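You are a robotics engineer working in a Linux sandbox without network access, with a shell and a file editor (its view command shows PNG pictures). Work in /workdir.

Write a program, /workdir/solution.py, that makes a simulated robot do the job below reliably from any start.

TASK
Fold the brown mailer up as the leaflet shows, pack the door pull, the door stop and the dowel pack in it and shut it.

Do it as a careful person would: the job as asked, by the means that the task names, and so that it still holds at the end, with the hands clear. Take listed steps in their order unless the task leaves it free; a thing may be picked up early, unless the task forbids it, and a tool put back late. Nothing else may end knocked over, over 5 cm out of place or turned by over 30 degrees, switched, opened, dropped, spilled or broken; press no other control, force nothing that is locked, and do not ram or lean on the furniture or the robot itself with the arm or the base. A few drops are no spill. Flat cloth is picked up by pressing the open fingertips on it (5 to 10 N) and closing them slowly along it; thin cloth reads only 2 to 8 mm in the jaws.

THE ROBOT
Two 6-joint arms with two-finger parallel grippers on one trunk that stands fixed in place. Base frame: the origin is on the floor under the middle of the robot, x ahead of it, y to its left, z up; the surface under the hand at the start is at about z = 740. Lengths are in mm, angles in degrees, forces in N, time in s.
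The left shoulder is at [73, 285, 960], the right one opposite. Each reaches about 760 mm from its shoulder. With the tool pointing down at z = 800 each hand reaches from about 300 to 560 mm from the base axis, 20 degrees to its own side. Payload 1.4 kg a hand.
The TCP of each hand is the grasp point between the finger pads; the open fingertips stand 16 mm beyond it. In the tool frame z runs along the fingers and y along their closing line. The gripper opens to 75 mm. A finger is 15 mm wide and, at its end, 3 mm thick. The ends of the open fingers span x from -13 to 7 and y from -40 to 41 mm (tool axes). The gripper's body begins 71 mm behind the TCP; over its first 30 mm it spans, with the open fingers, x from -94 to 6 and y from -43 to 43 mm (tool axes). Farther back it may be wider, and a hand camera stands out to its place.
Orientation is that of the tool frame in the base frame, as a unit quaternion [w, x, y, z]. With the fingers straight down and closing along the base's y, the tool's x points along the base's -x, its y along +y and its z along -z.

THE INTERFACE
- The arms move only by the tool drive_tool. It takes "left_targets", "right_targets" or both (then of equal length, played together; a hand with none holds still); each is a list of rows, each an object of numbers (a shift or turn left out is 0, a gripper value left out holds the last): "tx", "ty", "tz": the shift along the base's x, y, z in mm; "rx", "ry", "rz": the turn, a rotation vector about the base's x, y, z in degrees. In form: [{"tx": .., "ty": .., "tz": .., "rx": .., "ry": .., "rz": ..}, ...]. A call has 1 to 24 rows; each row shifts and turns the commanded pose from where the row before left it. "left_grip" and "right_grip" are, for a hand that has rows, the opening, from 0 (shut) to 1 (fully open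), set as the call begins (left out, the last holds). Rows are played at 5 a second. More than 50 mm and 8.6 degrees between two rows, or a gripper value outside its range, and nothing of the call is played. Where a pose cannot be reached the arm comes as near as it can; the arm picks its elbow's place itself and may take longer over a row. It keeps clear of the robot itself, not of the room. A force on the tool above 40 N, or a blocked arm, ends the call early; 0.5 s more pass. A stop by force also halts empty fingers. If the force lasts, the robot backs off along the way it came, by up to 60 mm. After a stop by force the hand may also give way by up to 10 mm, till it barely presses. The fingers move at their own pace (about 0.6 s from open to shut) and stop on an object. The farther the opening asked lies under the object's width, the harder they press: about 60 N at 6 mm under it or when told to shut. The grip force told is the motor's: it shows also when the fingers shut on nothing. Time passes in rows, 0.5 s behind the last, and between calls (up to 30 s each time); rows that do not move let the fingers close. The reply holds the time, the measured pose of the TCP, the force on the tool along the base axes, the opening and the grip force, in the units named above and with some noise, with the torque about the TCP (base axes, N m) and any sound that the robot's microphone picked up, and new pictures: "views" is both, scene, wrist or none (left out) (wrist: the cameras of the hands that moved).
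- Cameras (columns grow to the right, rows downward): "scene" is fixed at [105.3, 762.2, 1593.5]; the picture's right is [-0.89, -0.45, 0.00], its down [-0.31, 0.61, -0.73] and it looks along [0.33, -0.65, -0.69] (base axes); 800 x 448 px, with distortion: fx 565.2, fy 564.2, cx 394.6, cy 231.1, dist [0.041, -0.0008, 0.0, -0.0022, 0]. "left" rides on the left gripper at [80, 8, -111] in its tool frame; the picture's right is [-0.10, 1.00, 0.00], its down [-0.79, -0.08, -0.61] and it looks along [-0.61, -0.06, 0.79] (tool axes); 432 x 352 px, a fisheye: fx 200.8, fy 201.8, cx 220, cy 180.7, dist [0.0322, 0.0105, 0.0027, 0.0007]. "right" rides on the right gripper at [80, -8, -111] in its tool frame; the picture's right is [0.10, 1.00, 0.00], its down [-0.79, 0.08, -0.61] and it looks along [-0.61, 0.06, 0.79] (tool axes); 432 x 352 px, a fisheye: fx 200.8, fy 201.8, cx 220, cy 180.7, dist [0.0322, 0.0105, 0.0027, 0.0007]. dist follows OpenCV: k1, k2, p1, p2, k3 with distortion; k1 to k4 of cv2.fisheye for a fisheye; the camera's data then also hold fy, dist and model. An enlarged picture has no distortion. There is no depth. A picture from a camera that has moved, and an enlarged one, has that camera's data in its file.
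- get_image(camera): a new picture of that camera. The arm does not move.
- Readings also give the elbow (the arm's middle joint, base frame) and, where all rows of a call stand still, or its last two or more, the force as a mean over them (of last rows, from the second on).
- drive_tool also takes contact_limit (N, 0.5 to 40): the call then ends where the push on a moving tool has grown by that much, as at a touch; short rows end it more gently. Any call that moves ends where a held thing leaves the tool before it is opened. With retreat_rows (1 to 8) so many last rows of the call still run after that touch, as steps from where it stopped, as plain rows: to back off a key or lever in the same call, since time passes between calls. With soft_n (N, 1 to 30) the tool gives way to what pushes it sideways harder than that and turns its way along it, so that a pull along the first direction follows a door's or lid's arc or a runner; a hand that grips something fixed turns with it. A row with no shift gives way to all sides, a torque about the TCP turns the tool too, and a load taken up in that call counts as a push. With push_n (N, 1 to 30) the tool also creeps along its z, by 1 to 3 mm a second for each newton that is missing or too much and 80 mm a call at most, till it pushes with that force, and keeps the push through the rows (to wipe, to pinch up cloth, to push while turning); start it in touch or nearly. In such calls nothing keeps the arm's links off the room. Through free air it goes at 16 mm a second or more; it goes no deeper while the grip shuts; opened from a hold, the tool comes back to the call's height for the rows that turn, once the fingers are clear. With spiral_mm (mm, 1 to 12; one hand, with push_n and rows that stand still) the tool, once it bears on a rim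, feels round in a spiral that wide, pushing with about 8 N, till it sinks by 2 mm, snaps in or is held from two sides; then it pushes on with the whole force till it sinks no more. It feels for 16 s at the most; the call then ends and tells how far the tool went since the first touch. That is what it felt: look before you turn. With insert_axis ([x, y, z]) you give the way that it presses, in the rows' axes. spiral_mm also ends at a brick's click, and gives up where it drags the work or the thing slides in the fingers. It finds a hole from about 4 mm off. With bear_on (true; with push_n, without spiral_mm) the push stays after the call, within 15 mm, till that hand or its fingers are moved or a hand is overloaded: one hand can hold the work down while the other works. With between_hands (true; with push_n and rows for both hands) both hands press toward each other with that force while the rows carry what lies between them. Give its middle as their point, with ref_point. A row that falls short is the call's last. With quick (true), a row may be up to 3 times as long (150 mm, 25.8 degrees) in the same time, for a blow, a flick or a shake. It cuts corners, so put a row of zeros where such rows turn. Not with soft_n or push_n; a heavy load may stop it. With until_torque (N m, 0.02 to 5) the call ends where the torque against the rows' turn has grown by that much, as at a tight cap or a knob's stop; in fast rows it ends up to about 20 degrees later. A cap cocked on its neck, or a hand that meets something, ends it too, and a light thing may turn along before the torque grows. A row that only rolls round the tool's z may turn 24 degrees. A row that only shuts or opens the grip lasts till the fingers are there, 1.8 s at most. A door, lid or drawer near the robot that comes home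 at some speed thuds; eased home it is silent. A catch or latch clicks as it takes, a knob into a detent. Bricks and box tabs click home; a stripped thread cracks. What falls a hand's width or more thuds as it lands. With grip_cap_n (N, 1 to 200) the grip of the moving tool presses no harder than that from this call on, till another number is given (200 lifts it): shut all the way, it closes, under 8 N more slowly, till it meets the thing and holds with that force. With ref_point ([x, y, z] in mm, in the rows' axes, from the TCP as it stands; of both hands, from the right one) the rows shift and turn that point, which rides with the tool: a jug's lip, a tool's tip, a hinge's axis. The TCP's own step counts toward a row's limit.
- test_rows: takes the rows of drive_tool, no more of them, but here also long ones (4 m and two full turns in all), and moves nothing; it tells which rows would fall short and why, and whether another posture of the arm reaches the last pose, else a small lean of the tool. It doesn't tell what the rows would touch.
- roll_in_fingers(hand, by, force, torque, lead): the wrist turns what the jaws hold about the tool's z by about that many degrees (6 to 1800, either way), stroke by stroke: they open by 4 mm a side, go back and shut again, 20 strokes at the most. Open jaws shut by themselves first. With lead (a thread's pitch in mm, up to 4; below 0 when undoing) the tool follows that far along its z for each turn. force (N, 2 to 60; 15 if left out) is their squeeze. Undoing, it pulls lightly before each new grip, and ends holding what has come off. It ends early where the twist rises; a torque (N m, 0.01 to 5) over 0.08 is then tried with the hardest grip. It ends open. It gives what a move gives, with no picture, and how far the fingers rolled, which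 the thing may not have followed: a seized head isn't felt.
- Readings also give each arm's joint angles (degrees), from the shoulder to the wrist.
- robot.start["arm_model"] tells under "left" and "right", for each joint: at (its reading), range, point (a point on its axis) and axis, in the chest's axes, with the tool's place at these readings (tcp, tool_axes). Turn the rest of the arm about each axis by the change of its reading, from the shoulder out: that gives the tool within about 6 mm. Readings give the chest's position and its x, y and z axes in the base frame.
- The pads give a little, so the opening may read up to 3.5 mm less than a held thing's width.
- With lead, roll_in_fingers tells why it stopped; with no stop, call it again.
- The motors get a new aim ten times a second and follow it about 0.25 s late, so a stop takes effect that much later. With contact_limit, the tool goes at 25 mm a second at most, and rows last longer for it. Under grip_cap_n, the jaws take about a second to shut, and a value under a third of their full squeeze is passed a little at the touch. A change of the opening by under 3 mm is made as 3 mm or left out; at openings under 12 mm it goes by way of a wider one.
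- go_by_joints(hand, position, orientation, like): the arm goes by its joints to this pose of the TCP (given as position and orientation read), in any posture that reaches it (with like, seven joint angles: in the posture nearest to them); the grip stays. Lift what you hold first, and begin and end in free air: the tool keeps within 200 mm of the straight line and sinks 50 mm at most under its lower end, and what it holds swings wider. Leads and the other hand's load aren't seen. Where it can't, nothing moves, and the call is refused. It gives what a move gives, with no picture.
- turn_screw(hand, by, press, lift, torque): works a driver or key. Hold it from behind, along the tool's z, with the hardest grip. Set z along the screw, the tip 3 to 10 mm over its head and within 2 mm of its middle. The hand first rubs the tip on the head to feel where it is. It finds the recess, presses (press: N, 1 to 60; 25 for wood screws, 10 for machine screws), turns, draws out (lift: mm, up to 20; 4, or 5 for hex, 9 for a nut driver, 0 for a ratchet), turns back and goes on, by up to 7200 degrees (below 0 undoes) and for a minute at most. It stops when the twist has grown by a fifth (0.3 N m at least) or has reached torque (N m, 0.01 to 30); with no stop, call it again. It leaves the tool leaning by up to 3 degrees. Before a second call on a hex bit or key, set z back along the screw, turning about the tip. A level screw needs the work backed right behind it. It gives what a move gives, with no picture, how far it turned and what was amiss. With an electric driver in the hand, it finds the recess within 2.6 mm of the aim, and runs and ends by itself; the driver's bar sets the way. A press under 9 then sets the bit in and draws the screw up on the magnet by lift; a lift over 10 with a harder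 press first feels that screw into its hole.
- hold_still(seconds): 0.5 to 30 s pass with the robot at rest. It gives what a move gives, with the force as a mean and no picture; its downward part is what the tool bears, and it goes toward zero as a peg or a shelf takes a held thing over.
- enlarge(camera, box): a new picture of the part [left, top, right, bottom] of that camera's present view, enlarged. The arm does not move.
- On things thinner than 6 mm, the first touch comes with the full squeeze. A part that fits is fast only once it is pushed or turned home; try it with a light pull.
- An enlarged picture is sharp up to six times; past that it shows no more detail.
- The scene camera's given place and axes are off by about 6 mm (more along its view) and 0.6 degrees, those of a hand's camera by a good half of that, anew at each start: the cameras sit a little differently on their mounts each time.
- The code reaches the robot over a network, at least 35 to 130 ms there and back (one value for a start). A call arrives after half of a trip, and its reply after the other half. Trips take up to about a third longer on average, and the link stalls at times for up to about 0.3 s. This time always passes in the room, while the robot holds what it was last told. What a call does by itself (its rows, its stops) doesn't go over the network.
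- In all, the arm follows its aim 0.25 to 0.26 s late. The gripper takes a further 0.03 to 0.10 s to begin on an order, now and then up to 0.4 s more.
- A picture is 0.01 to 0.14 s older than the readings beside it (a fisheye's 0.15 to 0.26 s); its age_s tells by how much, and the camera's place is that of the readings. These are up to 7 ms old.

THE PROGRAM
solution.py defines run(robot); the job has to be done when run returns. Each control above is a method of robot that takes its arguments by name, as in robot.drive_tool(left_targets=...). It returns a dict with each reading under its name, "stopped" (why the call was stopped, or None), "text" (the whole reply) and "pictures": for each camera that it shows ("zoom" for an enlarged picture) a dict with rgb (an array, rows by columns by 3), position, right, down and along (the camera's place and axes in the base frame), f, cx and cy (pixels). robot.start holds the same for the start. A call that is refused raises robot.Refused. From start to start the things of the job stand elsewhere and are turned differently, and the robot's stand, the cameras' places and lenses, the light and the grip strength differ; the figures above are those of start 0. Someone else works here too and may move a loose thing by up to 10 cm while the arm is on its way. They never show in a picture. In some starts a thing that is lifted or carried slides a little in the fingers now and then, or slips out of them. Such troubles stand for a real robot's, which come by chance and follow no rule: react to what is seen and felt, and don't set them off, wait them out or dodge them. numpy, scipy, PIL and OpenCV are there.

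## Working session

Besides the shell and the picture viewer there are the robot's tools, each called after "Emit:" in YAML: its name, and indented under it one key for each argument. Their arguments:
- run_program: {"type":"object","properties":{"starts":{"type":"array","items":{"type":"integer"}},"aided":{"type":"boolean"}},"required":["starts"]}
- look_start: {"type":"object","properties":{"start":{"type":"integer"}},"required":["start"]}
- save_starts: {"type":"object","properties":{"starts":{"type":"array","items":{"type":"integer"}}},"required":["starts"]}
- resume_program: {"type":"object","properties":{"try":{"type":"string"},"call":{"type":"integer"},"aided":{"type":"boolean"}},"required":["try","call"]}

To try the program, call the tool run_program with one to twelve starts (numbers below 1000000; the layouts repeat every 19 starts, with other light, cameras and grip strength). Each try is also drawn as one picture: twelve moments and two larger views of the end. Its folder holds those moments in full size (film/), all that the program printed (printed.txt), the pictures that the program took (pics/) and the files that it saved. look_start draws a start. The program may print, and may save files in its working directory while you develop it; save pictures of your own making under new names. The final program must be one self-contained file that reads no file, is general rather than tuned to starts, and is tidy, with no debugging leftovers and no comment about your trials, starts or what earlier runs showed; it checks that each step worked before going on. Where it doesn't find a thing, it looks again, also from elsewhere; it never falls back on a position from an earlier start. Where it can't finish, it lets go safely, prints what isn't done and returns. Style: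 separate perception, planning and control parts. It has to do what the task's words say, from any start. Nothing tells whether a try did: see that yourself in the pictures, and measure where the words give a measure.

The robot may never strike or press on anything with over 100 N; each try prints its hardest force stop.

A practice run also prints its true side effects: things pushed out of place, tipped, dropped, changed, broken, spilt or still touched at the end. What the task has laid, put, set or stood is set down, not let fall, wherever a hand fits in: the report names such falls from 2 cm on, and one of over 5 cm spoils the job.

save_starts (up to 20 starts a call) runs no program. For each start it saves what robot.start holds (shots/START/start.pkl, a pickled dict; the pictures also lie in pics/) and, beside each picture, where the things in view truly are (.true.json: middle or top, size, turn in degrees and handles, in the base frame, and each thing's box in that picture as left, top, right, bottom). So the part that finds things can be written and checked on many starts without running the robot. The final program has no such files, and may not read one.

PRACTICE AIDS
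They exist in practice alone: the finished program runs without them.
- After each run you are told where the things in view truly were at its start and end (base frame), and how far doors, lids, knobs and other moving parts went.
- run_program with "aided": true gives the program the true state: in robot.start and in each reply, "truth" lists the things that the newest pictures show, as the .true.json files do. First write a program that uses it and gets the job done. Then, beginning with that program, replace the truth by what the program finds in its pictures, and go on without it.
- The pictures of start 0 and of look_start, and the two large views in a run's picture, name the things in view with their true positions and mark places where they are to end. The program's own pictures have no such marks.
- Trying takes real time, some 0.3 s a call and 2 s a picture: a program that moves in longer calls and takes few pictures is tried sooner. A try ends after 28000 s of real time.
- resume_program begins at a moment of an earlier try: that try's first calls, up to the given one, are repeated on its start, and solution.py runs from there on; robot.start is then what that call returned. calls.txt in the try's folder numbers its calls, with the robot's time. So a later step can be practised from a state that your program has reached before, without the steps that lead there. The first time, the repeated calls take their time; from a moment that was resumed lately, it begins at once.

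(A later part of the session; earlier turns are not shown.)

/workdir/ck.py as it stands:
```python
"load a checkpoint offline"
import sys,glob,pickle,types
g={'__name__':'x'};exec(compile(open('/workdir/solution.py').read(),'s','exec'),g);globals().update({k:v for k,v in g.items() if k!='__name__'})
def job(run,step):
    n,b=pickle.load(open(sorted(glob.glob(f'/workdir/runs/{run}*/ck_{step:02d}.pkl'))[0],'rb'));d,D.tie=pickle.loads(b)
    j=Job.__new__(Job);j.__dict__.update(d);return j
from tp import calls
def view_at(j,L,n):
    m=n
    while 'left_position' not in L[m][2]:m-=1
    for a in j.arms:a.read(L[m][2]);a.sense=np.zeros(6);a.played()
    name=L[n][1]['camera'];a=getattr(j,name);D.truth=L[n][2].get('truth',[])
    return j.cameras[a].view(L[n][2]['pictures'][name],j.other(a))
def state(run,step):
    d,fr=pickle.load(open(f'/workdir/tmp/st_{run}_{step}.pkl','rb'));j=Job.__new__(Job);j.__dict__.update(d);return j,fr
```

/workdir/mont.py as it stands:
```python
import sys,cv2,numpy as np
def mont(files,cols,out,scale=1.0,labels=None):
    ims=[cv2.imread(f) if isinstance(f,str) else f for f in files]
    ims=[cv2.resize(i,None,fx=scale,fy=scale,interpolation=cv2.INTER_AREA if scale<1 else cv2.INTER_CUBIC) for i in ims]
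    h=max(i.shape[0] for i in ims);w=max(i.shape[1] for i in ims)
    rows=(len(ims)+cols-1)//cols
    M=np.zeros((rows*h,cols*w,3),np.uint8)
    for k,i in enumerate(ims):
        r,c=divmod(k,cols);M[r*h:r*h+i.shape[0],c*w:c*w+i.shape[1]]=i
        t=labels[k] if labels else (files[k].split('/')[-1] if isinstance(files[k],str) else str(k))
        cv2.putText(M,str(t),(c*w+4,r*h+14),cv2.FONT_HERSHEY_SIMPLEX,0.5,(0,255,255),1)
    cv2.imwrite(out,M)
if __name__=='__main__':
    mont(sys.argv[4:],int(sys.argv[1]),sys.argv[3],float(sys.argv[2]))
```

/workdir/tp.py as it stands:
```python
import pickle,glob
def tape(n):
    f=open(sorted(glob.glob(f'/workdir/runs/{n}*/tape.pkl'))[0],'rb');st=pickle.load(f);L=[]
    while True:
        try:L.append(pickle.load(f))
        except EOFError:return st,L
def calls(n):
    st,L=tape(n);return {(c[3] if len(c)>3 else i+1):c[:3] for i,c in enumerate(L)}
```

```bash
cd /workdir; cat u7.py; cat u5.py; cat x4.py; cat s.sh; cat g.sh; ls -d tries/* runs/* 2>/dev/null | tail -5
```

```text
"roll outcomes over many runs"
import sys,re,glob
from ck import *
for d in sys.argv[1:]:
  try:
    L=calls(d);j=job(d,14);T=None;ns=sorted(L)
    for n in ns:
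        name,k,r=L[n]
        if isinstance(r,str):continue
        if r.get('pictures'):
            D.truth=r.get('truth',[]);b,F,t=truebox()
            if b:T=b
            if 'back' in F:bk=F['back']
        if name=='drive_tool' and k.get('grip_cap_n')==4:
            a=j.left if 'left_targets' in k else j.right;s=f'{d[:3]}{d[9:]} {a.name[0]} back0 {bk:.0f}'
            for m in (n-3,n-2,n):
                a.read(L[m][2]);a.use();p,R=a.pose(a.reading);s+=f' | {T.local(p)} {a.gap}'
            for m in range(n+3,n+14):
                if L[m][2].get('pictures'):
                    D.truth=L[m][2].get('truth',[]);b,F,t=truebox();s+=' -> '+' '.join(f'{short(k)}={F[k]:.0f}' for k in ('back',a.name+' outer',a.name+' top',a.name+' inner') if k in F);break
            print(s)
  except Exception as e:print(d,repr(e))
"lift_wall outcomes over many runs"
import sys,re,glob,numpy as np
from ck import *
for d in sys.argv[1:]:
  try:
    L=calls(d);j=job(d,7);txt=open(glob.glob(f'runs/{d}*')[0]+'/dbg.txt').read()
    lo=int(re.search(r'\[(\d+)\] == 7',txt).group(1));m=re.search(r'\[(\d+)\] == 8',txt);hi=int(m.group(1)) if m else max(L)
    a=j.right;T=None
    for n in range(lo,hi):
        name,k,r=L[n]
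        if isinstance(r,str):continue
        if r.get('pictures'):
            D.truth=r.get('truth',[]);b,F,t=truebox()
            if b:T=b
        if name=='drive_tool' and k.get('grip_cap_n')==14:
            s=d[:3]+d[9:]
            for m in range(n-3,n+2):
                r=L[m][2];a.read(r);a.use();p,R=a.pose(a.reading);g=a.gap/2*R[:,1]*np.sign(R[:,1]@T.rot[:,1]) 
                if m==n+1:g=a.gap/2*R[:,1]*np.sign(R[:,1]@UP)
                o,i=T.local(p+g),T.local(p-g);F=np.array(r['right_wrist_force'])@T.rot
                s+=f' | {o[1]:.0f},{o[2]:.1f}' +(f' i{i[2]:.1f} u{o[0]:.0f}' if m==n else '')+(f' gap {a.gap:.1f} gf {r["right_gripper_force"]:.0f}' if m>=n else '')+(f' Fz{F[2]:.0f}' if m==n else '')
            print(s,'OK' if a.gap>58 else 'SLIP')
  except Exception as e:print(d,e)
def _lg(s,*a,**k):
    f=_sys._getframe(2)
    if f.f_code.co_name=='insert_tuck' and f.f_locals.get('i',0)>=18:
        scene('ins');b,F,t=truebox()
        if b:
            R=D.job.right;p,r=R.pose();g=R.gap/2*r[:,1]*np.sign(r[:,1]@b.rot[:,1])
            say('    A',b.local(p-g),'B',b.local(p+g),'err',(p-R.planned()[0])@b.rot,'K',b.local(b.on('tuck',0,261.4)[0]),'tip',b.local(b.on('tuck',0,328)[0]),'L',b.local(D.job.left.pose()[0]))
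    if f.f_code.co_name=='roll_side' and not s.locked and (k.get('still') in(2,7,5) or not k) or f.f_code.co_name=='right_back_wall' and k.get('still')!=1:
        scene(f.f_code.co_name[:4]+str(f.f_lineno))
wrapm(Rig,'go',after=_lg)
# sh s.sh RUN: setbacks and ends of all starts of a batch
for d in runs/$1_*; do echo "## $d"; grep 'SETBACK\|CRASH\|Error\|END\|cut short\|REFUSED\|STOP\|lid press\|inside:' $d/dbg.txt | cut -c1-${2:-170}; grep ' TRUE ' $d/dbg.txt | tail -1 | cut -c1-170; done
# sh g.sh RUN [from-line-pattern] [width]: dbg of a run
d=$(ls -d runs/$1* | tail -1); if [ -n "$2" ]; then sed -n "/== $2 /,\$p" $d/dbg.txt; else cat $d/dbg.txt; fi | cut -c1-${3:-190}
runs/108_start47
runs/108_start48
runs/108_start49
runs/108_start51
runs/108_start54
```

```bash
cd /workdir; sed -n 1,64p f/job.py; sed -n 266,604p f/job.py
```

```text
from bench import *

TRIES = 6


class Job(Bench):
    """The steps of the job; each looks at how things stand, does what is missing and checks the outcome."""

    def __init__(self, robot):
        super().__init__(robot)
        self.layout = self.holder = self.stop_side = None

    def steps(self):
        """What is to be done, how, and the panels that are worked on."""
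        left, right = self.arms
        steps = [('find the mailer', self.calibrate, []), ('look over the table', self.look_round, [])]
        steps += [(f'move the {name} out of the way', partial(self.clear_away, name), []) for name in WARES]
        steps += [('slide the mailer into reach', self.slide_blank, []),
                  ('lift the front wall', partial(self.lift_wall, 'front'), ['front']),
                  ('lift the back wall', partial(self.lift_wall, 'back'), ['back', 'base+back']),
                  ('fold the back wall up', self.fold_back_wall, ['back', 'base+back']),
                  ('fold the front wall up', self.fold_front_wall, ['front'])]
        steps += [(f'fold the {arm.name} {wall} ear in', partial(self.fold_ear, arm, wall), [f'{arm.name} {wall} ear'])
                  for arm in (right, left) for wall in ('back', 'front')]
        for arm in (left, right):
            panels = [f'{arm.name} {panel}' for panel in ('outer', 'top', 'inner')]
            steps += [(f'roll the {arm.name} side wall over and click it home', partial(self.fold_side, arm), panels)]
        steps += [(f'pack the {name}', partial(self.pack, name), []) for name in WARES]
        return steps + [('shut the lid', self.close_box, ['lid', 'tuck', *WINGS])]

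    def attempt(self, step, panels):
        """Try a step a few times; gives what went wrong in the end, or None."""
        for _ in range(TRIES):
            try:
                return step()
            except Exception as setback:
                trouble = str(setback)
                self.recover(panels)
        return trouble

    def recover(self, panels):
        """Free both hands and forget what was believed about the mailer's looser parts."""
        for arm in self.arms:
            arm.cancel()
        arms = sorted(self.arms, key=lambda arm: arm is self.holder)
        self.holder = None
        for move, arm in product((self.back_away, self.rest), arms):
            try:
                move(arm)
            except Setback:
                arm.cancel()
        if self.box:
            self.expect(shift=25)
            self.doubt({**dict.fromkeys(self.loose(), 25), **dict.fromkeys(set(panels) - self.locked, 90)})

    def look_round(self):
        views = self.survey(self.arms)
        self.table = TableMap(views, self.box)
        for name in WARES:
            self.wares.update((name, ware) for ware in self.candidates(views, name)[:1])
        for name in WARES.keys() - self.wares.keys():
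            self.locate(name)
        self.layout = Layout(self.table, *self.arms)

        for arm, place, _ in spots(self.box, 5):
            arm.line(place, force=NO_FORCE, rows=3)
            arm.shift(90 * UP)
        self.go()

    def lift_wall(self, wall):
        """Crease a flat wall so that it stands a little open, and a finger gets under it."""
        arm, least = self.right, {'front': 17, 'back': 11}[wall]
        self.slide_blank(50)
        box = self.inspect(arm, wall)
        if box.folds[wall] >= least:
            return
        pinch = wall_pinch(box, wall, self.table)
        arm.use()
        arm.open(JAW)
        self.travel(arm, pinch.pose(box, -9)[0] + 70 * UP, pinch.tool(box, -9))
        box = self.glance(arm)
        edge, out = box.point((*pinch.edge, 0)), box.rot @ pinch.outward
        arm.use(out, JAW)
        arm.line(edge + pinch.slack * out + 10 * UP, pinch.tool(box, -9), speed=70)
        self.settle(arm)
        arm.line(edge + pinch.slack * out - UP, speed=20)
        arm.line(force=-3 * UP, rows=2)
        self.go(still=1)
        arm.line(edge - 3 * out - UP, force=-3 * UP - 3 * out, speed=15)
        self.go(still=1)
        crease = edge + out * ((arm.pose()[0] - edge) @ out - JAW) + UP
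        arm.use(-out, JAW)
        arm.line(crease, pinch.tool(box, -5), NO_FORCE, rows=3)
        arm.press(-21 * UP)
        self.go(still=1)
        arm.open(pinch.shut)
        self.go(still=6, grip_cap_n=pinch.squeeze)
        arm.use(-out)
        arm.line(crease, pinch.tool(box, Pinch.TILT), spin=20)
        self.go(still=15)
        arm.open(JAW)
        self.go(still=2)
        arm.relax()
        arm.line(crease + 30 * UP)
        arm.line(crease + 110 * UP, pinch.tool(box, 10), spin=45)
        self.go()
        if wall == 'front':
            self.expect({'front': 25}, 27, 25)
        else:
            self.expect({'base': 0, 'back': 0}, 0, 25)
            self.doubt({'back': 35, 'base+back': 35, 'right back ear': 15})
        require(self.inspect(arm, wall).folds[wall] >= least, f'the {wall} wall did not stay lifted')

    def sweep(self, arm, push, box, start, end, like=None):
        """Queue a push that turns a panel, or the way back from it; a hand that holds the front wall answers it."""
        for angle in np.linspace(start, end, 1 + int(abs(end - start) / (5 if end > start else 8)))[1:]:
            place, rot, force = push.at(box, angle, like and max(like, angle))
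            arm.line(place, rot, force * (1 if end > start else 0.3))
            while self.holder and len(self.holder.queue) < len(arm.queue):
                self.holder.brace(-arm.force, place)

    def hold_base(self, arm, wall, force):
        """Land a fingertip on the base and hold it down; a base that is tipped up is pressed flat."""
        arm.use()
        arm.open(0)
        self.travel(arm, *base_hold(self.box, wall, 85))
        box = self.glance(arm)
        arm.line(*base_hold(box, wall, 12), speed=70)
        arm.line(*base_hold(box, wall), speed=20)
        for tip in np.linspace(box.folds['base'], 0, 1 + int(box.folds['base'] / 3))[1:]:
            arm.line(*base_hold(box.folded({'base': tip}), wall), -2 * UP, speed=30)
        arm.line(base_hold(box.folded({'base': 0}), wall)[0], force=-force * UP, rows=5)
        self.go(grip_cap_n=FIRM)

    def fold_back_wall(self):
        left, right = self.arms
        if self.inspect(right).folds['back'] >= 76:
            return
        for wall, least in (('front', 10), ('back', 8)):
            if self.box.folds[wall] < least:
                self.lift_wall(wall)
        self.slide_blank(70)
        box = self.box
        place, rot, _ = BACK_PUSH.at(box.folded({'base': 0}), box.folds['back'])
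        right.use()
        right.open(0)
        self.travel(right, place + 120 * UP + 70 * box.rot @ U, rot)
        self.go(grip_cap_n=FIRM)
        self.hold_base(left, 'back', 18)
        if self.box.folds['base'] > 4:
            self.box = self.box.folded({'base': 0})
            self.expect({'back': self.box.folds['back']}, 10, 8)
        self.doubts.pop('base+back', None)
        box = self.glance(right, 45)
        start = box.folds['back']
        place, rot, _ = BACK_PUSH.at(box, start)
        right.line(place + 70 * box.rot @ U, rot)
        right.line(place, speed=60)
        self.sweep(right, BACK_PUSH, box, start, 127)
        for angle, force in ((135, 3), (143, 7), (149, 12), (154, 16)):
            place, rot, into = BACK_PUSH.at(box, angle)
            right.line(place, rot, force * unit(unit(into) - 2 * UP), rows=3)
        self.go(still=5)
        for _ in range(6):
            right.stiffen()
            right.brace()
            self.go(still=3)
        right.line(*BACK_PUSH.at(box, 140), rows=4)
        self.sweep(right, BACK_PUSH, box, 140, 70, like=110)
        right.shift(box.rot @ (120, 40, 60), force=NO_FORCE)
        self.go()
        self.expect({'back': 86}, 25, 20)
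        self.doubt({'left back ear': 30, 'right back ear': 30})
        left.relax()
        left.shift(40 * UP, speed=80)
        left.shift(20 * UP, 50)
        self.go()
        self.rest(left)
        require(self.inspect(right, 'back').folds['back'] >= 76, 'the back wall did not stay up')

    def fold_front_wall(self):
        left, right = self.arms
        box = self.inspect(right)
        if box.folds['front'] >= 70:
            return
        if box.folds['front'] < 15:
            self.lift_wall('front')
        box = self.box
        start = max(box.folds['front'] - 3, 24)
        place, rot, _ = FRONT_PUSH.at(box, start)
        left.use()
        left.open(0)
        self.travel(left, place + box.rot @ (-15, -35, 0), rot)
        self.go(grip_cap_n=FIRM)
        self.hold_base(right, 'front', 15)
        box = self.box
        left.line(FRONT_PUSH.at(box, start)[0], speed=50)
        self.sweep(left, FRONT_PUSH, box, start, 149)
        self.go(still=1)
        self.wait(7)
        self.sweep(left, FRONT_PUSH, box, 149, 70)
        left.shift(box.rot @ (-20, -30, 70), force=NO_FORCE)
        self.go()
        right.relax()
        right.line(box.point((45, 10, 40)))
        right.line(box.point((70, -25, 105)))
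        self.go()
        self.expect({'front': 82}, 25)
        self.rest(right)
        require(self.inspect(left, 'front').folds['front'] >= 70, 'the front wall did not stay up')

    def hold_wall(self, arm, spot, angle):
        """Have an arm grip the front wall, take the mailer to a spot by it and hold it down there, at an angle."""
        if self.holder is not arm:
            self.let_go_of_wall()
            self.rest(self.other(arm))
            box = self.inspect(arm)
            if sum(hand_shortfalls(box, [(arm, *wall_grip(box, arm), 40)], self.table)) > 12:
                self.bring_back(spot, 10)
            self.grip_wall(arm)
        self.carry_to(spot, angle)
        arm.line(force=-9 * UP, rows=3)
        arm.brace()
        self.go()

    def bring_back(self, spot, tolerance):
        """If the mailer is off a spot, take it there by whatever grip on the front wall is within reach."""
        goal = self.layout.spots[spot].folded(self.box.folds)
        if self.box.apart(goal) > tolerance:
            self.grip_wall(*fetching_grip(self.box, goal, self.arms, self.table))
            self.carry_to(spot, 90 if self.locked else 86)
            self.let_go_of_wall()
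            self.rest(*self.arms)
            self.inspect(self.right)

    def grip_wall(self, arm, way=None):
        self.rest(self.other(arm))
        self.approach(arm, *wall_grip(self.inspect(arm), arm, way), 40)
        arm.line(*wall_grip(self.glance(arm), arm, way), speed=60)
        self.go(still=1)
        self.holder = arm
        self.nip([arm], FIRM)

    def carry_to(self, spot, angle):
        goal = self.layout.spots[spot].folded({**self.box.folds, 'front': angle})
        self.holder.relax(2)
        self.lead({self.holder: 'front'}, goal, 4 + int(self.box.apart(goal) / 8))
        self.settle(self.holder)

    def let_go_of_wall(self):
        if self.holder:
            arm, self.holder = self.holder, None
            self.release(arm, 40, 60)
            self.go()
            self.expect()

    def fold_ear(self, arm, wall):
        push = ear_push(arm, wall)
        self.hold_wall(self.other(arm), f'{arm.name} back ear' if wall == 'back' else f'{arm.name} side', 86)
        box = self.inspect(arm, push.panel)
        if box.folds[push.panel] >= 68:
            return
        start = box.folds[push.panel] - 14
        self.approach(arm, *push.at(box, start)[:2], 0, 35)
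        self.go(grip_cap_n=FIRM)
        arm.line(*push.at(box, start)[:2], speed=60)
        self.settle(arm, 4)
        self.sweep(arm, push, box, start, 142)
        self.go(still=1)
        self.wait(6)
        self.sweep(arm, push, box, 142, 70, like=90)
        arm.shift(Half(box, arm.side).way(50, 0, 60), force=NO_FORCE)
        self.holder.brace()
        self.go()
        self.expect({push.panel: 84}, 25)
        if not self.locked:
            self.doubt({'back': 20})
        require(self.inspect(arm, push.panel).folds[push.panel] >= 68, 'the ear did not stay in')

    def right_back_wall(self, arm):
        """Set the back wall upright by pressing its ear down, or the side wall would jam on that ear."""
        ear = f'{arm.name} back ear'
        box = self.inspect(arm, ear)
        self.approach(arm, *back_ear_grip(box, arm), 28, 50)
        arm.line(*back_ear_grip(box, arm), speed=60)
        self.go(still=1)
        self.nip([arm], 10)
        for part in np.linspace(0, 1, 8)[1:]:
            state = box.toward(box.folded({'back': 89}), part)
            state = state.folded({ear: np.interp(part, [0, 0.5], [box.folds[ear], 88])})
            arm.line(*back_ear_grip(state, arm), min(1, 2 * part) * (box.rot @ -V - 5 * UP))
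        self.go(still=2)
        arm.stiffen()
        arm.line(rows=2)
        self.go(still=2)
        self.release(arm, 28, 60)
        self.go()
        self.expect({'back': 87, ear: 87}, 12)
        return self.box

    def rolled(self, arm):
        folds = self.inspect(arm, f'{arm.name} outer').folds
        return folds[f'{arm.name} outer'] > 70 and folds[f'{arm.name} inner'] > 60

    def fold_side(self, arm):
        if self.holder or not self.rolled(arm):
            self.roll_side(arm)
        else:
            self.rub_side(arm)
        require(self.rolled(arm), 'the side wall did not stay over')
        self.click_side(arm)

    def roll_side(self, arm):
        """Lift the side flap with a fingertip, roll it over the ears and squeeze the double wall."""
        holder, self.clicks = self.other(arm), 0
        if self.raised(arm) and not self.locked:
            self.let_go_of_wall()
            self.rest(arm)
            self.right_back_wall(holder)
        self.hold_wall(holder, f'{arm.name} side', 90)
        box = self.inspect(arm)
        if not self.raised(arm) and not self.locked:
            box = self.right_back_wall(arm)
        half, level = Half(box, arm.side), holder.planned()
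        arm.use()
        arm.open(0)
        self.travel(arm, half.at(290, ROLL_V, 25), roll_tool(half, 30))
        self.go(grip_cap_n=FIRM)
        tip, edge = turn(box.rot @ V, 5 * arm.side), half.at(-108, 0, 0)
        holder.line(edge + tip @ (level[0] - edge), tip @ level[1], 2 * UP, rows=5)
        arm.line(half.at(280, ROLL_V, 8), speed=40)
        self.go(still=2)
        arm.line(half.at(238, ROLL_V, 7), speed=50)
        self.go()
        holder.line(*level, NO_FORCE, rows=5)
        holder.line(force=-9 * UP, rows=2)
        holder.brace()
        opened = 0
        for u, z, dip, gap, outward, upward in ROLL_PATH:
            if gap != opened:
                self.go()
                arm.open(gap)
                self.go(still=3)
                arm.use(half.way(-1, 0, 1), gap)
                opened = gap
            arm.line(half.at(u, ROLL_V, z), roll_tool(half, dip), half.way(outward, 0, upward), speed=50, spin=25)
        self.go(still=2)
        arm.use(half.way(-1, 0, 0), 24)
        arm.open(0)
        arm.line(half.at(100, ROLL_V, 17), force=-2 * UP, rows=4)
        self.go(still=7, grip_cap_n=20)
        arm.line(force=-10 * UP, rows=3)
        self.go(still=3)
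        arm.open(0)
        self.go(still=5, grip_cap_n=4)
        arm.relax()
        arm.open(44)
        self.go(still=3)
        arm.use()
        arm.line(half.at(105, ROLL_V - 15, 105), roll_tool(half, 85), speed=80)
        self.go()
        self.expect({f'{arm.name} {panel}': angle for panel, angle in
                     (('outer', 90), ('top', 78), ('inner', 100), ('front ear', 90), ('back ear', 90))}, 8)
        self.expect({'front': 89, 'back': 89}, 5)
        self.let_go_of_wall()
        self.rest(holder)

    def rub_side(self, arm):
        """Stand astride the double wall and rub down its faces, which takes the tabs to their slots."""
        half = Half(self.box, arm.side)
        place, rot = half.at(101, ROLL_V, 30), roll_tool(half, 97)
        self.approach(arm, place, rot, 44, 75)
        arm.line(place, speed=60)
        self.go(still=1)
        arm.open(0)
        self.go(still=7, grip_cap_n=10)
        arm.shift(back=-12, force=22 * rot[:, 2], speed=10)
        self.go(still=3)
        self.release(arm, 44, 90)
        self.go()
        self.expect()

    def click_side(self, arm):
        """Press on the top of the double wall till its two tabs have clicked into their slots."""
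        for v in (-5, -35, 25):
            half = Half(self.inspect(arm, f'{arm.name} outer'), arm.side)
            arm.use()
            arm.open(0)
            self.travel(arm, *top_press(half, v, 95))
            self.settle(arm)
            arm.line(top_press(half, v, 76)[0], speed=20)
            arm.line(force=-17 * UP, rows=5)
            self.go(still=3)
            arm.relax()
            arm.line(top_press(half, v - 10, 130)[0])
            self.go()
            if self.clicks >= 2:
                break
        require(self.clicks, 'the tabs did not click')
        folds = {name: angle for name, angle in OPEN_BOX.items() if name.startswith((arm.name, 'front', 'back'))}
        self.expect(folds)
        self.locked |= folds.keys()
```

```bash
cd /workdir; python3 u7.py 108_start26 108_start34 108_start48 108_start49 107_start38 $(ls runs | grep '^10[4-7]_' | grep -v 107_start38) 2>&1 | cut -c1-220
```

```text
108_start26 KeyError('left_joint angles')
108_start34 KeyError('left_joint angles')
108_start48 KeyError('left_joint angles')
108_start49 KeyError('left_joint angles')
10738 l back0 73 | [-115.2  -18.3   20. ] 44.4 | [-111.4  -15.    15. ] 21.5 | [-111.6  -16.2   14.5] 20.9 -> back=83 Lo=51 Lt=34 Li=70
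104_start20 IndexError('list index out of range')
105_start20 IndexError('list index out of range')
106_start20 IndexError('list index out of range')
107_start26 IndexError('list index out of range')
107_start31 IndexError('list index out of range')
10734 l back0 75 | [-105.4  -13.4   26.7] 44.8 | [-111.   -11.8   28. ] 20.0 | [-110.9  -12.4   26.3] 19.6 -> back=86 Lo=90 Lt=78 Li=102
10734 r back0 88 | [102.8 -11.8  27.4] 43.7 | [110.   -9.7  29.4] 20.4 | [109.3 -10.9  27.3] 20.0 -> back=88 Ro=90 Rt=77 Ri=103
107_start36 IndexError('list index out of range')
10737 l back0 73 | [-101.8  -11.7   25.5] 44.2 | [-109.4   -9.2   27.8] 20.8 | [-108.5  -10.1   25.9] 20.7 -> back=86 Lo=90 Lt=75 Li=104
10737 r back0 88 | [102.7 -15.3  24.3] 44.0 | [110.3 -12.9  26.3] 20.3 | [110.2 -13.9  23.8] 20.2 -> back=88 Ro=90 Rt=79 Ri=100
```

```bash
cd /workdir; sh g.sh 108_start26 14 170 | head -70; grep -n "ROLL_PATH\|ROLL_V" -A6 f/planning.py | head -50
```

```text
[247] == 14 roll the left side wall over and click it home  t=644 cpu=49
[253] see q 0.96 436 -19 -91 d [-0.3  1.6] 0.6 front=90(92) back=75(75) Rfe=98(90) Rbe=89(86) Lfe=90(89) Lbe=91
[257] righ2691 TRUE 435 -20 -91.8 tilt 0 back=92 front=92 Lbe=88 Lfe=89 Rbe=86 Rfe=90
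[259] righ2694 TRUE 435 -20 -91.8 tilt 0 back=92 front=92 Lbe=88 Lfe=89 Rbe=86 Rfe=90
[263] righ2696 TRUE 435 -20 -91.8 tilt 0 back=90 front=92 Lbe=88 Lfe=89 Rbe=86 Rfe=90
[266] roll2731 TRUE 439 -16 -91.8 tilt 6 back=89 front=90 Rbe=86 Rfe=90 Ro=5
[268] roll2733 TRUE 439 -16 -91.8 tilt 7 back=89 front=90 Lfe=89 Rbe=86 Rfe=90 Ro=5
[270] roll2740 TRUE 440 -19 -91.8 tilt 0 back=88 front=92 Lbe=88 Lfe=89 Li=9 Lo=25 Lt=10 Rbe=86 Rfe=90
[273] roll2740 TRUE 440 -19 -91.8 tilt 0 back=88 front=92 Lbe=88 Lfe=89 Li=5 Lo=67 Lt=6 Rbe=86 Rfe=90
[276] roll2746 TRUE 440 -19 -91.8 tilt 0 back=88 front=91 Lbe=90 Lfe=90 Li=98 Lo=89 Lt=71 Rbe=86 Rfe=90
[278] roll2750 TRUE 441 -19 -91.8 tilt 0 back=88 front=91 Lbe=90 Lfe=90 Li=116 Lo=90 Lt=64 Rbe=86 Rfe=90
[281] roll2754 TRUE 441 -19 -91.8 tilt 0 back=88 front=91 Lbe=90 Lfe=90 Li=116 Lo=90 Lt=63 Rbe=86 Rfe=90
[284] roll2760 TRUE 441 -19 -91.8 tilt 0 back=88 front=91 Lbe=89 Lfe=89 Li=68 Lo=51 Lt=38 Rbe=86 Rfe=90
[290] see Lo/63 q 0.85 441 -20 -92 d [1.3 0.7] -0.1 front=83(83) back=89(88) Rfe=98 Rbe=89 Lfe=90(89) Lbe=90(89) Lo=49(51) Lt=78(38) Li=100(68)
[290] SETBACK the side wall did not stay over ['fold_side:2709']
[290]  l tip [-91.9 -63.  212.4] err [ 0.9 -0.5 -1.6] [-0.1 -0.3 -0.1] gap 44.4
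[290]  r tip [ 455.6 -179.7  220.1] err [-0.2 -3.4  0.1] [-0.  -0.5 -0. ] gap 39.6
[291]  TRUE 441 -19 -91.8 tilt 0 back=88 front=83 Lbe=89 Lfe=89 Li=68 Lo=51 Lt=38
[291]    true door pull [321.1 427.6 748. ] yaw 169.0 tilt 0
[291]    true door stop [ 439.2 -426.1  748. ] yaw 173.0 tilt 0
[291]    true dowel pack [ 450.3 -523.9  748. ] yaw 148.0 tilt 0
[296] see front/44 back/35 lid/2 tuck/3 Rfe/10 Rbe/9 Rw/3 Lo/89 Lt/8 Li/24 Lw/27 q 0.98 440 -20 -92 d [ 1.1 -0.4] 0.2 front=82(83) back=88(88) Rfe=96 Rbe=91 Lfe=90(89) Lb
[299] see front/50 back/77 lid/0 tuck/3 Rfe/17 Rbe/22 Rw/31 Lo/101 Lt/30 Li/38 Lw/28 q 0.98 440 -20 -92 d [ 0.5 -0.3] 0.2 front=79(83) back=89(88) Rfe=95(90) Rbe=89(86) L
[303] righ2691 TRUE 439 -18 -91.8 tilt 0 back=90 front=83 Lbe=89 Rbe=88 Rfe=90
[305] righ2694 TRUE 439 -18 -91.8 tilt 0 back=90 front=83 Lbe=89 Rbe=88 Rfe=90
[309] righ2696 TRUE 439 -18 -91.8 tilt 0 back=89 front=83 Lfe=89 Rbe=86 Rfe=90
[311] see q 0.97 440 -18 -91 d [-0.3  1.2] 0.4 front=78(83) back=90(89) Rfe=98(90) Rbe=89(86) Lfe=90(89) Lbe=90 Lo=45 Lt=43 Li=69(68)
[313] see q 0.96 438 -17 -91 d [-0.6 -0.7] 0.4 front=82(83) back=91(89) Rfe=84(90) Rbe=87(86) Lfe=90(89) Lbe=90 Lo=46 Lt=41 Li=70
[320] see q 0.98 440 -22 -92 d [-0.5  2. ] 0.4 front=90(92) back=87(88) Rfe=84(90) Rbe=87(86) Lfe=90 Lbe=90 Lo=50 Lt=35 Li=70(68)
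[323] roll2731 TRUE 442 -18 -93.8 tilt 6 back=87 front=90 Lfe=89 Lo=51 Lt=37 Rbe=86 Rfe=90 Ro=5
[325] roll2733 TRUE 442 -18 -93.8 tilt 6 back=87 front=90 Lfe=89 Li=68 Lo=51 Lt=37 Rbe=86 Rfe=90 Ro=5
[327] roll2740 TRUE 441 -18 -92.8 tilt 0 back=87 front=91 Lbe=89 Lfe=89 Li=68 Lo=51 Lt=37 Rbe=86 Rfe=90
[330] roll2740 TRUE 441 -18 -92.8 tilt 0 back=87 front=91 Lbe=89 Lfe=89 Li=68 Lo=51 Lt=37 Rbe=86 Rfe=90
[333] roll2746 TRUE 441 -18 -92.8 tilt 0 back=87 front=91 Lbe=90 Lfe=90 Li=111 Lo=90 Lt=59 Rbe=86 Rfe=90
[335] roll2750 TRUE 442 -19 -93.8 tilt 0 back=87 front=91 Lbe=90 Lfe=90 Li=119 Lo=90 Lt=61 Rbe=86 Rfe=90
[338] roll2754 TRUE 442 -19 -93.8 tilt 0 back=87 front=91 Lbe=90 Lfe=90 Li=119 Lo=90 Lt=61 Rbe=86 Rfe=90
[341] roll2760 TRUE 442 -19 -93.8 tilt 0 back=87 front=91 Lbe=89 Lfe=89 Li=71 Lo=52 Lt=38 Rbe=86 Rfe=90
[348] see Lo/61 q 0.89 442 -20 -93 d [1.1 0.4] 0.6 front=83(83) back=88(87) Rfe=90 Rbe=87 Lfe=90(89) Lbe=90(89) Lo=50(52) Lt=84(38) Li=100(71)
[348] SETBACK the side wall did not stay over ['fold_side:2709']
[348]  l tip [-85.5 -62.  212.6] err [ 2.9 -1.4 -1.5] [-0.2 -0.3 -0.2] gap 43.9
[348]  r tip [ 459.1 -170.1  220.7] err [-0.9 -3.7  0.7] [-0.1 -0.2  0.2] gap 39.6
[349]  TRUE 442 -19 -93.8 tilt 0 back=87 front=83 Lbe=89 Lfe=89 Li=71 Lo=52 Lt=38
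[349]    true door pull [321.1 427.6 748. ] yaw 169.0 tilt 0
[349]    true door stop [ 439.2 -426.1  748. ] yaw 173.0 tilt 0
[349]    true dowel pack [ 450.3 -523.9  748. ] yaw 148.0 tilt 0
[354] see front/47 back/33 lid/5 tuck/3 Rfe/10 Rbe/9 Rw/3 Lo/87 Lt/12 Li/20 Lw/22 q 0.98 442 -19 -93 d [-0.2  0.3] 0.9 front=82(83) back=87(87) Rfe=92 Rbe=90 Lfe=90(89) L
[357] see front/48 back/85 lid/5 tuck/3 Rfe/18 Rbe/21 Rw/11 Lo/90 Lt/21 Li/28 Lw/14 q 0.98 442 -19 -93 d [-0.1  0.4] 1.0 front=79(83) back=91(87) lid=-62(0) Rfe=94(90) Rb
[361] righ2691 TRUE 442 -17 -92.8 tilt 0 back=88 front=83 Lbe=89 Rbe=88 Rfe=90
[363] righ2694 TRUE 442 -17 -92.8 tilt 0 back=87 front=83 Lbe=89 Rbe=88 Rfe=90
[367] righ2696 TRUE 442 -17 -92.8 tilt 0 back=87 front=83 Lfe=89 Rbe=86 Rfe=90
[369] see q 0.95 443 -17 -92 d [-0.1  1.8] 0.7 front=78(83) back=96(87) lid=-16(0) Rfe=94(90) Rbe=89(86) Lfe=90(89) Lbe=90 Lo=49 Lt=41 Li=71(71)
[371] see q 0.95 442 -17 -92 d [-0.5  0.5] 0.6 front=81(83) back=90(87) Rfe=85(90) Rbe=88(86) Lfe=90(89) Lbe=90 Lo=49 Lt=42 Li=72
[378] see q 0.96 441 -19 -92 d [-0.7  2.4] 0.5 front=90(92) back=87(86) Rfe=89(90) Rbe=88(86) Lfe=90 Lbe=90 Lo=51 Lt=41 Li=70(71)
[381] roll2731 TRUE 442 -19 -93.8 tilt 6 back=86 front=89 Lfe=89 Lo=51 Lt=37 Rbe=86 Rfe=90 Ro=4
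[383] roll2733 TRUE 442 -19 -93.8 tilt 6 back=86 front=89 Lfe=89 Li=71 Lo=51 Lt=37 Rbe=86 Rfe=90 Ro=4
[385] roll2740 TRUE 441 -20 -92.8 tilt 0 back=86 front=91 Lbe=89 Lfe=89 Li=71 Lo=51 Lt=37 Rbe=86 Rfe=90
[388] roll2740 TRUE 441 -20 -92.8 tilt 0 front=91 Lbe=89 Lfe=89 Li=71 Lo=51 Lt=37 Rbe=86 Rfe=90
[391] roll2746 TRUE 441 -20 -92.8 tilt 0 back=86 front=91 Lbe=90 Lfe=90 Li=115 Lo=90 Lt=58 Rbe=86 Rfe=90
[393] roll2750 TRUE 441 -21 -93.8 tilt 0 back=86 front=91 Lbe=90 Lfe=90 Li=120 Lo=90 Lt=60 Rbe=86 Rfe=90
[396] roll2754 TRUE 441 -21 -93.8 tilt 0 back=86 front=91 Lbe=90 Lfe=90 Li=119 Lo=90 Lt=60 Rbe=86 Rfe=90
[399] roll2760 TRUE 441 -21 -93.8 tilt 0 front=91 Lbe=88 Lfe=89 Li=72 Lo=52 Lt=38 Rbe=86 Rfe=90
[406] see Lo/59 q 0.87 442 -21 -93 d [0.5 1.7] 0.5 front=83(83) back=88(86) Rfe=90 Rbe=88 Lfe=90(89) Lbe=90(88) Lo=50(51) Lt=84(38) Li=100(72)
[406] SETBACK the side wall did not stay over ['fold_side:2709']
[406]  l tip [-88.3 -61.7 212.9] err [ 2.5 -1.5 -1.1] [-0.1 -0.4 -0.2] gap 43.7
[406]  r tip [ 459.2 -168.7  220.7] err [-0.5 -2.7  0.7] [ 0.  -0.3  0.2] gap 39.6
[407]  TRUE 441 -20 -93.8 tilt 0 back=86 front=83 Lbe=88 Lfe=89 Li=72 Lo=51 Lt=38
[407]    true door pull [321.1 427.6 748. ] yaw 169.0 tilt 0
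[407]    true door stop [ 439.2 -426.1  748. ] yaw 173.0 tilt 0
[407]    true dowel pack [ 450.3 -523.9  748. ] yaw 148.0 tilt 0
[412] see front/48 back/31 lid/3 tuck/3 Rfe/10 Rbe/9 Rw/3 Lo/84 Lt/16 Li/22 Lw/25 q 0.98 442 -20 -93 d [0.4 1. ] 0.7 front=82(83) back=87(86) Rfe=92(90) Rbe=91 Lfe=90(89)
153:ROLL_V = -15
154:ROLL_PATH = [(205, 55, 30, 0, 0, 0), (191, 79, 30, 55, 0, 0), (149, 102, 30, 55, -0.5, 0.5),
155-             (135, 106, 30, 44, -0.6, 0.3), (122, 104, 30, 44, -0.8, 0), (104, 103, 35, 44, -1, 0),
156-             (90, 95, 50, 44, -1, -1), (80, 84, 70, 44, 0, -2), (74, 66, 85, 44, 0.5, -2.5),
157-             (72, 48, 95, 44, 1.5, -2), (76, 30, 102, 44, 2, -1.5), (84, 16, 107, 44, 2.5, -1)]
158-CREASE_PATH = [(79, 0, 0, 3), (62, 22, 2.5, 3), (55, 50, 3, 3.5), (50, 80, 3, 3.5), (47, 100, 3, 3.5)]
159-INSERT_PATH = [(46, 90, 48, 2, 0), (48, 121, 45, 3, 0), (59, 121, 45, 3, 3), (70, 116, 44, 2.5, 5.5)]
160-STRADDLE = 64
--
240:        yield box, [(arm, half.at(u, ROLL_V, z), roll_tool(half, dip), gap), (holder, *wall_grip(box, holder), 3)]
241-
242-
243-def wing_moments(box, left, right):
244-    for wings, lid in ((0, 0), (50, 0), (96, 0), (96, 39)):
245-        state = box.folded({**OPEN_BOX, **wings_at(wings, lid)})
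246-        yield state, [(arm, *wing_grip(state, arm), 3) for arm in (left, right)]
```

```bash
cd /workdir; cat pv.py; cat ck.py; ls runs/108_start26 runs/108_start26/* | head -40
```

```text
"montage of the pictures of given calls: python3 pv.py RUN cols scale call..."
import sys,cv2
from tp import calls
from mont import mont
L=calls(sys.argv[1]);ims=[];lab=[]
for n in sys.argv[4:]:
    for k,p in L[int(n)][2]['pictures'].items():ims.append(p['rgb'][...,::-1].copy());lab.append(f'{n} {k}')
mont(ims,int(sys.argv[2]),'tmp/m.png',float(sys.argv[3]),lab)
"load a checkpoint offline"
import sys,glob,pickle,types
g={'__name__':'x'};exec(compile(open('/workdir/solution.py').read(),'s','exec'),g);globals().update({k:v for k,v in g.items() if k!='__name__'})
def job(run,step):
    n,b=pickle.load(open(sorted(glob.glob(f'/workdir/runs/{run}*/ck_{step:02d}.pkl'))[0],'rb'));d,D.tie=pickle.loads(b)
    j=Job.__new__(Job);j.__dict__.update(d);return j
from tp import calls
def view_at(j,L,n):
    m=n
    while 'left_position' not in L[m][2]:m-=1
    for a in j.arms:a.read(L[m][2]);a.sense=np.zeros(6);a.played()
    name=L[n][1]['camera'];a=getattr(j,name);D.truth=L[n][2].get('truth',[])
    return j.cameras[a].view(L[n][2]['pictures'][name],j.other(a))
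def state(run,step):
    d,fr=pickle.load(open(f'/workdir/tmp/st_{run}_{step}.pkl','rb'));j=Job.__new__(Job);j.__dict__.update(d);return j,fr
runs/108_start26/ab_0090.pkl
runs/108_start26/ab_0094.pkl
runs/108_start26/ab_0106.pkl
runs/108_start26/ab_0108.pkl
runs/108_start26/ab_0121.pkl
runs/108_start26/ab_0123.pkl
runs/108_start26/ab_0136.pkl
runs/108_start26/ab_0139.pkl
runs/108_start26/ab_0142.pkl
runs/108_start26/ab_0157.pkl
runs/108_start26/ab_0160.pkl
runs/108_start26/ab_0169.pkl
runs/108_start26/ab_0172.pkl
runs/108_start26/ab_0179.pkl
runs/108_start26/ab_0187.pkl
runs/108_start26/ab_0192.pkl
runs/108_start26/ab_0202.pkl
runs/108_start26/ab_0208.pkl
runs/108_start26/ab_0210.pkl
runs/108_start26/ab_0217.pkl
runs/108_start26/ab_0227.pkl
runs/108_start26/ab_0229.pkl
runs/108_start26/ab_0234.pkl
runs/108_start26/ab_0236.pkl
runs/108_start26/ab_0245.pkl
runs/108_start26/ab_0247.pkl
runs/108_start26/ab_0253.pkl
runs/108_start26/ab_0290.pkl
runs/108_start26/ab_0296.pkl
runs/108_start26/ab_0299.pkl
runs/108_start26/ab_0311.pkl
runs/108_start26/ab_0313.pkl
runs/108_start26/ab_0320.pkl
runs/108_start26/ab_0348.pkl
runs/108_start26/ab_0354.pkl
runs/108_start26/ab_0357.pkl
runs/108_start26/ab_0369.pkl
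runs/108_start26/ab_0371.pkl
runs/108_start26/ab_0378.pkl
runs/108_start26/ab_0406.pkl
```

```bash
cd /workdir; for r in 107_start34 107_start37 107_start38 108_start48 108_start34; do echo "## $r"; sh g.sh $r 14 150 | grep -v "true d" | head -16; done; diff <(sed -n '/def roll_side/,/def rub_side/p' tmp/sol107.py) <(sed -n '/def roll_side/,/def rub_side/p' tmp/sol108.py)
```

```text
## 107_start34
[319] == 14 roll the left side wall over and click it home  t=758 cpu=61
[326] see Lbe/11 q 0.93 440 -21 -92 d [-1.   0.3] -0.7 front=87(88) back=75(75) Rfe=87(89) Rbe=93(90) Lfe=92(92) Lbe=86
[328] see Lbe/32 q 0.94 440 -21 -92 d [-0.7  0.6] -0.5 front=87(88) back=76(75) Rfe=87(89) Rbe=93(90) Lfe=92(92) Lbe=83
[354] see Lo/32 q 0.91 444 -22 -93 d [-0.5 -0. ] -0.3 front=88(88) back=88(86) Rfe=94 Rbe=93 Lfe=90(90) Lbe=90(90) Lo=82(90) Lt=77(78) Li=100(102)
[359] SOUND heard: click, click
[360] == 15 roll the right side wall over and click it home  t=845 cpu=66
[362] see Ro/131 q 0.99 444 -22 -92 d [-1.   0.2] 0.3 lid=-4(-2) Rfe=93(89) Rbe=90
[365] see Ro/126 q 0.95 444 -22 -92 d [-1.1  0.8] 0.1 Rfe=91(89) Rbe=90 Lw=5(-1)
[373] see Rbe/11 q 0.99 440 5 -88 d [-1.9  2.3] -0.3 lid=-5(-2) Rfe=91 Rbe=90 Lw=5(-1)
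[375] see Rbe/21 q 0.99 441 6 -88 d [-2.2  2.7] -0.4 lid=-5(-2) Rfe=90 Rbe=91
[394] see Ro/33 q 0.97 440 8 -87 d [-2.1  3.3] -0.3 lid=-4(-2) Rfe=81(90) Rbe=80(90) Ro=89(90) Rt=78(77) Ri=100(103)
[397] SOUND heard: click, click
[398] == 16 pack the door pull  t=931 cpu=71
[400] see q 0.98 439 7 -87 d [-1.2  2.1] -0.3 
[403] ware door pull 338 428 -96 lie 0 d [4.8 1.3] -0.2
[403] transfer left door pull cost 0 end 1 tilt 18 lean 0 put 0 to 418 5 93
## 107_start37
[302] == 14 roll the left side wall over and click it home  t=733 cpu=60
[307] see Lbe/19 q 0.97 438 -13 -90 d [0.3 2. ] -0.0 front=92(91) back=74(73) Rfe=94(90) Rbe=88(85) Lfe=87(87) Lbe=91
[333] see Lo/34 q 0.92 442 -16 -91 d [0.4 1.9] -0.1 front=89(90) back=88(86) Rfe=94(90) Rbe=89 Lfe=89 Lbe=90(90) Lo=81(90) Lt=84(75) Li=100(104)
[337] SOUND heard: click, click
[338] == 15 roll the right side wall over and click it home  t=813 cpu=63
[340] see Ro/129 q 0.99 440 -16 -91 d [-0.1 -0.8] 0.4 lid=-4(0) Rfe=92(90) Rbe=87
[343] see Ro/126 q 0.94 440 -16 -91 d [ 0.4 -0.4] 0.2 tuck=5(-0) Rfe=91(90) Rbe=86(85) Lw=5(-1)
[352] see Rbe/14 q 0.99 441 22 -88 d [0.1 0.2] 0.4 tuck=5(-0) Rfe=90(90) Rbe=85 Lw=5(-1)
[371] see Ro/19 q 0.98 445 23 -87 d [-0.4  1. ] 0.3 tuck=5(-0) Rfe=85(90) Rbe=90(90) Ro=83(90) Rt=78(79) Ri=100(100) Lw=5
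[376] SOUND heard: click, click
[377] == 16 pack the door pull  t=899 cpu=67
[379] see q 0.99 445 22 -87 d [0.7 0.9] 0.2 tuck=5(-0) Lw=5(-1)
[382] ware door pull 596 464 -103 lie 0 d [ 3.2 -0.7] -0.9
[382] transfer left door pull cost 5 end 1 tilt 18 lean 8 put 0 to 424 21 93
[384] hover:
[384] ware door pull 600 467 -102 lie 0 d [ 7.  -4.2] 0.1
## 107_start38
[336] == 14 roll the left side wall over and click it home  t=851 cpu=70
[343] see Lbe/12 q 0.92 437 -18 -91 d [-2.7 -2.5] -1.1 front=87(87) back=73(73) Rfe=93(89) Rbe=93(90) Lfe=91(90) Lbe=81
[369] see Lo/53 q 0.91 440 -21 -92 d [ 0.1 -3. ] -1.0 front=83(84) back=85(83) lid=-4(-0) Rfe=93(89) Rbe=93 Lfe=90(90) Lbe=25(81) Lo=48(51) Lt=84(34) 
[369] SETBACK the side wall did not stay over ['fold_side:2657']
[369]  l tip [-92.1 -62.2 214.2] err [ 1.8 -0.3  0.6] [ 0.1 -0.5  0.5] gap 44.1
[369]  r tip [ 456.3 -171.1  223.3] err [-0.2  1.2  3.3] [ 0.3 -0.2 -0.3] gap 39.7
[370]  TRUE 444 -21 -91.3 tilt 0 back=83 front=84 Lbe=81 Lfe=90 Li=70 Lo=51 Lt=34 Rfe=89
[375] see front/39 back/32 lid/1 tuck/3 Rfe/11 Rbe/10 Rw/3 Lfe/5 Lbe/6 Lo/87 Lt/24 Li/20 Lw/10 q 0.89 440 -20 -92 d [-1.  -3.6] -0.9 front=83(84) back
[379] see front/73 back/253 lid/104 tuck/29 Rfe/46 Rbe/39 Rw/2 Lfe/5 Lbe/0 Lo/96 Lt/29 Li/33 Lw/31 q 0.95 442 -21 -92 d [ 0.6 -1.5] -0.8 front=83(84) 
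[387] see Lbe/3 q 0.92 440 -20 -92 d [-1.5 -2.1] -0.8 front=85(86) back=83(82) tuck=6(0) Rfe=88(89) Rbe=91(90) Rw=7 Lfe=90(90) Lbe=65 Lo=49 Lt=40 Li=6
[389] see Lbe/5 q 0.96 441 -21 -92 d [-0.9 -1.8] -0.9 front=86(86) back=81(82) tuck=6(0) Rfe=89(89) Rbe=91(90) Rw=6 Lfe=90(90) Lbe=14 Lo=49 Lt=42 Li=6
[391] see Lbe/6 q 0.93 441 -21 -92 d [-0.8 -1.9] -1.0 front=85(86) back=80(82) tuck=6 Rfe=93(89) Rbe=92(90) Rw=5(0) Lfe=93(90) Lbe=16 Lo=49 Lt=41(34) 
[396] STOP stopped in row 4 (left hand): the arm was blocked; the commanded pose is now the measured one []
[396] SETBACK a move was cut short ['fold_side:2654', 'roll_side:2666', 'right_back_wall:2643', 'new:2978', 'go:1242', 'play:1259']
[396]  l tip [-96.3  51.6  81.7] err [0. 0. 0.] [0. 0. 0.] gap 2.9
[396]  r tip [ 55.  -66.1  51.4] err [0. 0. 0.] [0. 0. 0.] gap 2.6
## 108_start48
[314] == 14 roll the left side wall over and click it home  t=765 cpu=73
[321] see q 0.94 445 -16 -91 d [-0.3  1.9] -0.1 front=89(92) back=75(75) lid=-6(-3) Rfe=98(90) Rbe=95(86) Lfe=88(88) Lbe=99
[325] righ2691 TRUE 443 -16 -91.7 tilt 0 back=92 front=92 Lbe=88 Lfe=88 Rbe=86 Rfe=90
[327] righ2694 TRUE 443 -16 -91.7 tilt 0 back=92 front=92 Lbe=88 Lfe=88 Rbe=86 Rfe=90
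[331] righ2696 TRUE 443 -16 -91.7 tilt 0 back=90 front=92 Lbe=88 Lfe=88 lid=-3 Rbe=86 Rfe=90
[334] roll2731 TRUE 443 -17 -90.7 tilt 5 back=89 front=92 lid=-3 Rbe=86 Rfe=90 Ro=4
[336] roll2733 TRUE 443 -17 -90.7 tilt 5 back=89 front=92 Lfe=88 Rbe=86 Rfe=90 Ro=5
[338] roll2740 TRUE 444 -18 -90.7 tilt 0 back=88 front=92 Lbe=88 Lfe=88 Li=10 Lo=22 Lt=10 Rbe=86 Rfe=90
[341] roll2740 TRUE 444 -18 -90.7 tilt 0 back=88 front=92 Lbe=88 Lfe=89 Li=6 Lo=65 Lt=6 Rbe=86 Rfe=90
[344] roll2746 TRUE 444 -18 -90.7 tilt 0 front=92 Lbe=90 Lfe=90 Li=25 Lo=90 Lt=67 lid=-3 Rbe=86 Rfe=90
[346] roll2750 TRUE 444 -18 -90.7 tilt 0 front=92 Lbe=90 Lfe=90 Li=20 Lo=89 Lt=73 lid=-3 Rbe=86 Rfe=90
[349] roll2754 TRUE 445 -18 -90.7 tilt 0 front=92 Lbe=90 Lfe=90 Li=18 Lo=88 Lt=75 lid=-3 Rbe=86 Rfe=90
[352] roll2760 TRUE 445 -18 -90.7 tilt 0 front=92 Lbe=90 Lfe=90 Li=13 Lo=78 Lt=52 lid=-3 Rbe=86 Rfe=90
[358] see Lo/51 q 0.91 446 -23 -90 d [0.8 1.3] -0.3 front=78(83) back=89(88) lid=-5(-3) Rfe=98 Rbe=94 Lfe=88(88) Lbe=89(90) Lo=49(49) Lt=78(43) Li=101
[358] SETBACK the side wall did not stay over ['fold_side:2709']
[358]  l tip [-99.4 -54.4 213.1] err [ 0.   1.4 -1.1] [-0.  -0.3  0.4] gap 44.0
## 108_start34
[318] == 14 roll the left side wall over and click it home  t=744 cpu=53
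[325] see q 0.91 441 -19 -92 d [-0.7  0.3] -0.1 front=90(92) back=71(72) Rfe=88(88) Rbe=92(90) Lfe=95(90) Lbe=86
[329] righ2691 TRUE 440 -20 -91.5 tilt 0 back=92 front=92 Lbe=88 Lfe=90 Rbe=90 Rfe=88
[331] righ2694 TRUE 440 -20 -91.5 tilt 0 back=92 front=92 Lbe=88 Lfe=90 Rbe=90 Rfe=88
[335] righ2696 TRUE 441 -19 -91.5 tilt 0 back=88 front=92 Lbe=85 Lfe=90 Rbe=90 Rfe=88
[338] roll2731 TRUE 445 -21 -91.5 tilt 5 back=87 front=91 Rbe=90 Rfe=88 Ro=5
[340] roll2733 TRUE 445 -21 -91.5 tilt 5 back=87 front=91 Lfe=90 Rbe=90 Rfe=88 Ro=5
[342] roll2740 TRUE 446 -22 -91.5 tilt 0 back=87 front=91 Lbe=85 Lfe=90 Li=9 Lo=25 Lt=10 Rbe=90 Rfe=88
[345] roll2740 TRUE 446 -22 -91.5 tilt 0 back=86 front=91 Lbe=86 Lfe=90 Li=5 Lo=66 Lt=6 Rbe=90 Rfe=88
[348] roll2746 TRUE 446 -22 -91.5 tilt 0 back=86 front=91 Lbe=90 Lfe=90 Li=93 Lo=89 Lt=75 Rbe=90 Rfe=88
[350] roll2750 TRUE 446 -22 -91.5 tilt 0 back=86 front=91 Lbe=90 Lfe=90 Li=113 Lo=90 Lt=67 Rbe=90 Rfe=88
[353] roll2754 TRUE 446 -22 -91.5 tilt 0 back=86 front=91 Lbe=90 Lfe=90 Li=114 Lo=90 Lt=66 Rbe=90 Rfe=88
[356] roll2760 TRUE 446 -22 -91.5 tilt 0 back=86 front=91 Lbe=85 Lfe=89 Li=66 Lo=51 Lt=39 Rbe=90 Rfe=88
[362] see Lo/57 q 0.85 446 -21 -92 d [ 0.  -0.5] -0.7 front=88(83) back=87(86) Rfe=88 Rbe=92 Lfe=90(89) Lbe=90(85) Lo=48(51) Lt=84(39) Li=100(66)
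[362] SETBACK the side wall did not stay over ['fold_side:2709']
[362]  l tip [-91.3 -62.4 215.8] err [2.3 0.7 2.2] [ 0.  -0.5 -0.1] gap 44.0
4,7c4,11
<         self.hold_wall(holder, f'{arm.name} side')
<         box = self.inspect(arm, f'{arm.name} back ear')
<         if not self.locked:
<             self.right_back_wall(arm)
---
>         if self.raised(arm) and not self.locked:
>             self.let_go_of_wall()
>             self.rest(arm)
>             self.right_back_wall(holder)
>         self.hold_wall(holder, f'{arm.name} side', 90)
>         box = self.inspect(arm)
>         if not self.raised(arm) and not self.locked:
>             box = self.right_back_wall(arm)
```

```bash
cd /workdir; python3 pv.py 108_start26 3 0.8 273 276 278 281 284 286; python3 - <<'E'
from tp import calls
L=calls('108_start26')
for n in range(270,290):
    name,k,r=L[n]; print(n,name,{a:b for a,b in k.items() if 'targets' not in a}, list(r.get('pictures',{})) if not isinstance(r,str) else r)
E
```

```text
270 get_image {'camera': 'scene'} ['scene']
271 drive_tool {'left_grip': 0.7333333333333333} []
272 drive_tool {} []
273 get_image {'camera': 'scene'} ['scene']
274 drive_tool {'left_grip': 0.5866666666666667} []
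275 drive_tool {} []
276 get_image {'camera': 'scene'} ['scene']
277 drive_tool {'grip_cap_n': 20, 'left_grip': 0.0} []
278 get_image {'camera': 'scene'} ['scene']
279 drive_tool {} []
280 drive_tool {'grip_cap_n': 4, 'left_grip': 0.0} []
281 get_image {'camera': 'scene'} ['scene']
282 drive_tool {'left_grip': 0.5866666666666667} []
283 drive_tool {} []
284 get_image {'camera': 'scene'} ['scene']
285 drive_tool {} []
286 drive_tool {'right_grip': 0.5333333333333333} []
287 drive_tool {} []
288 drive_tool {} []
289 drive_tool {} []
```

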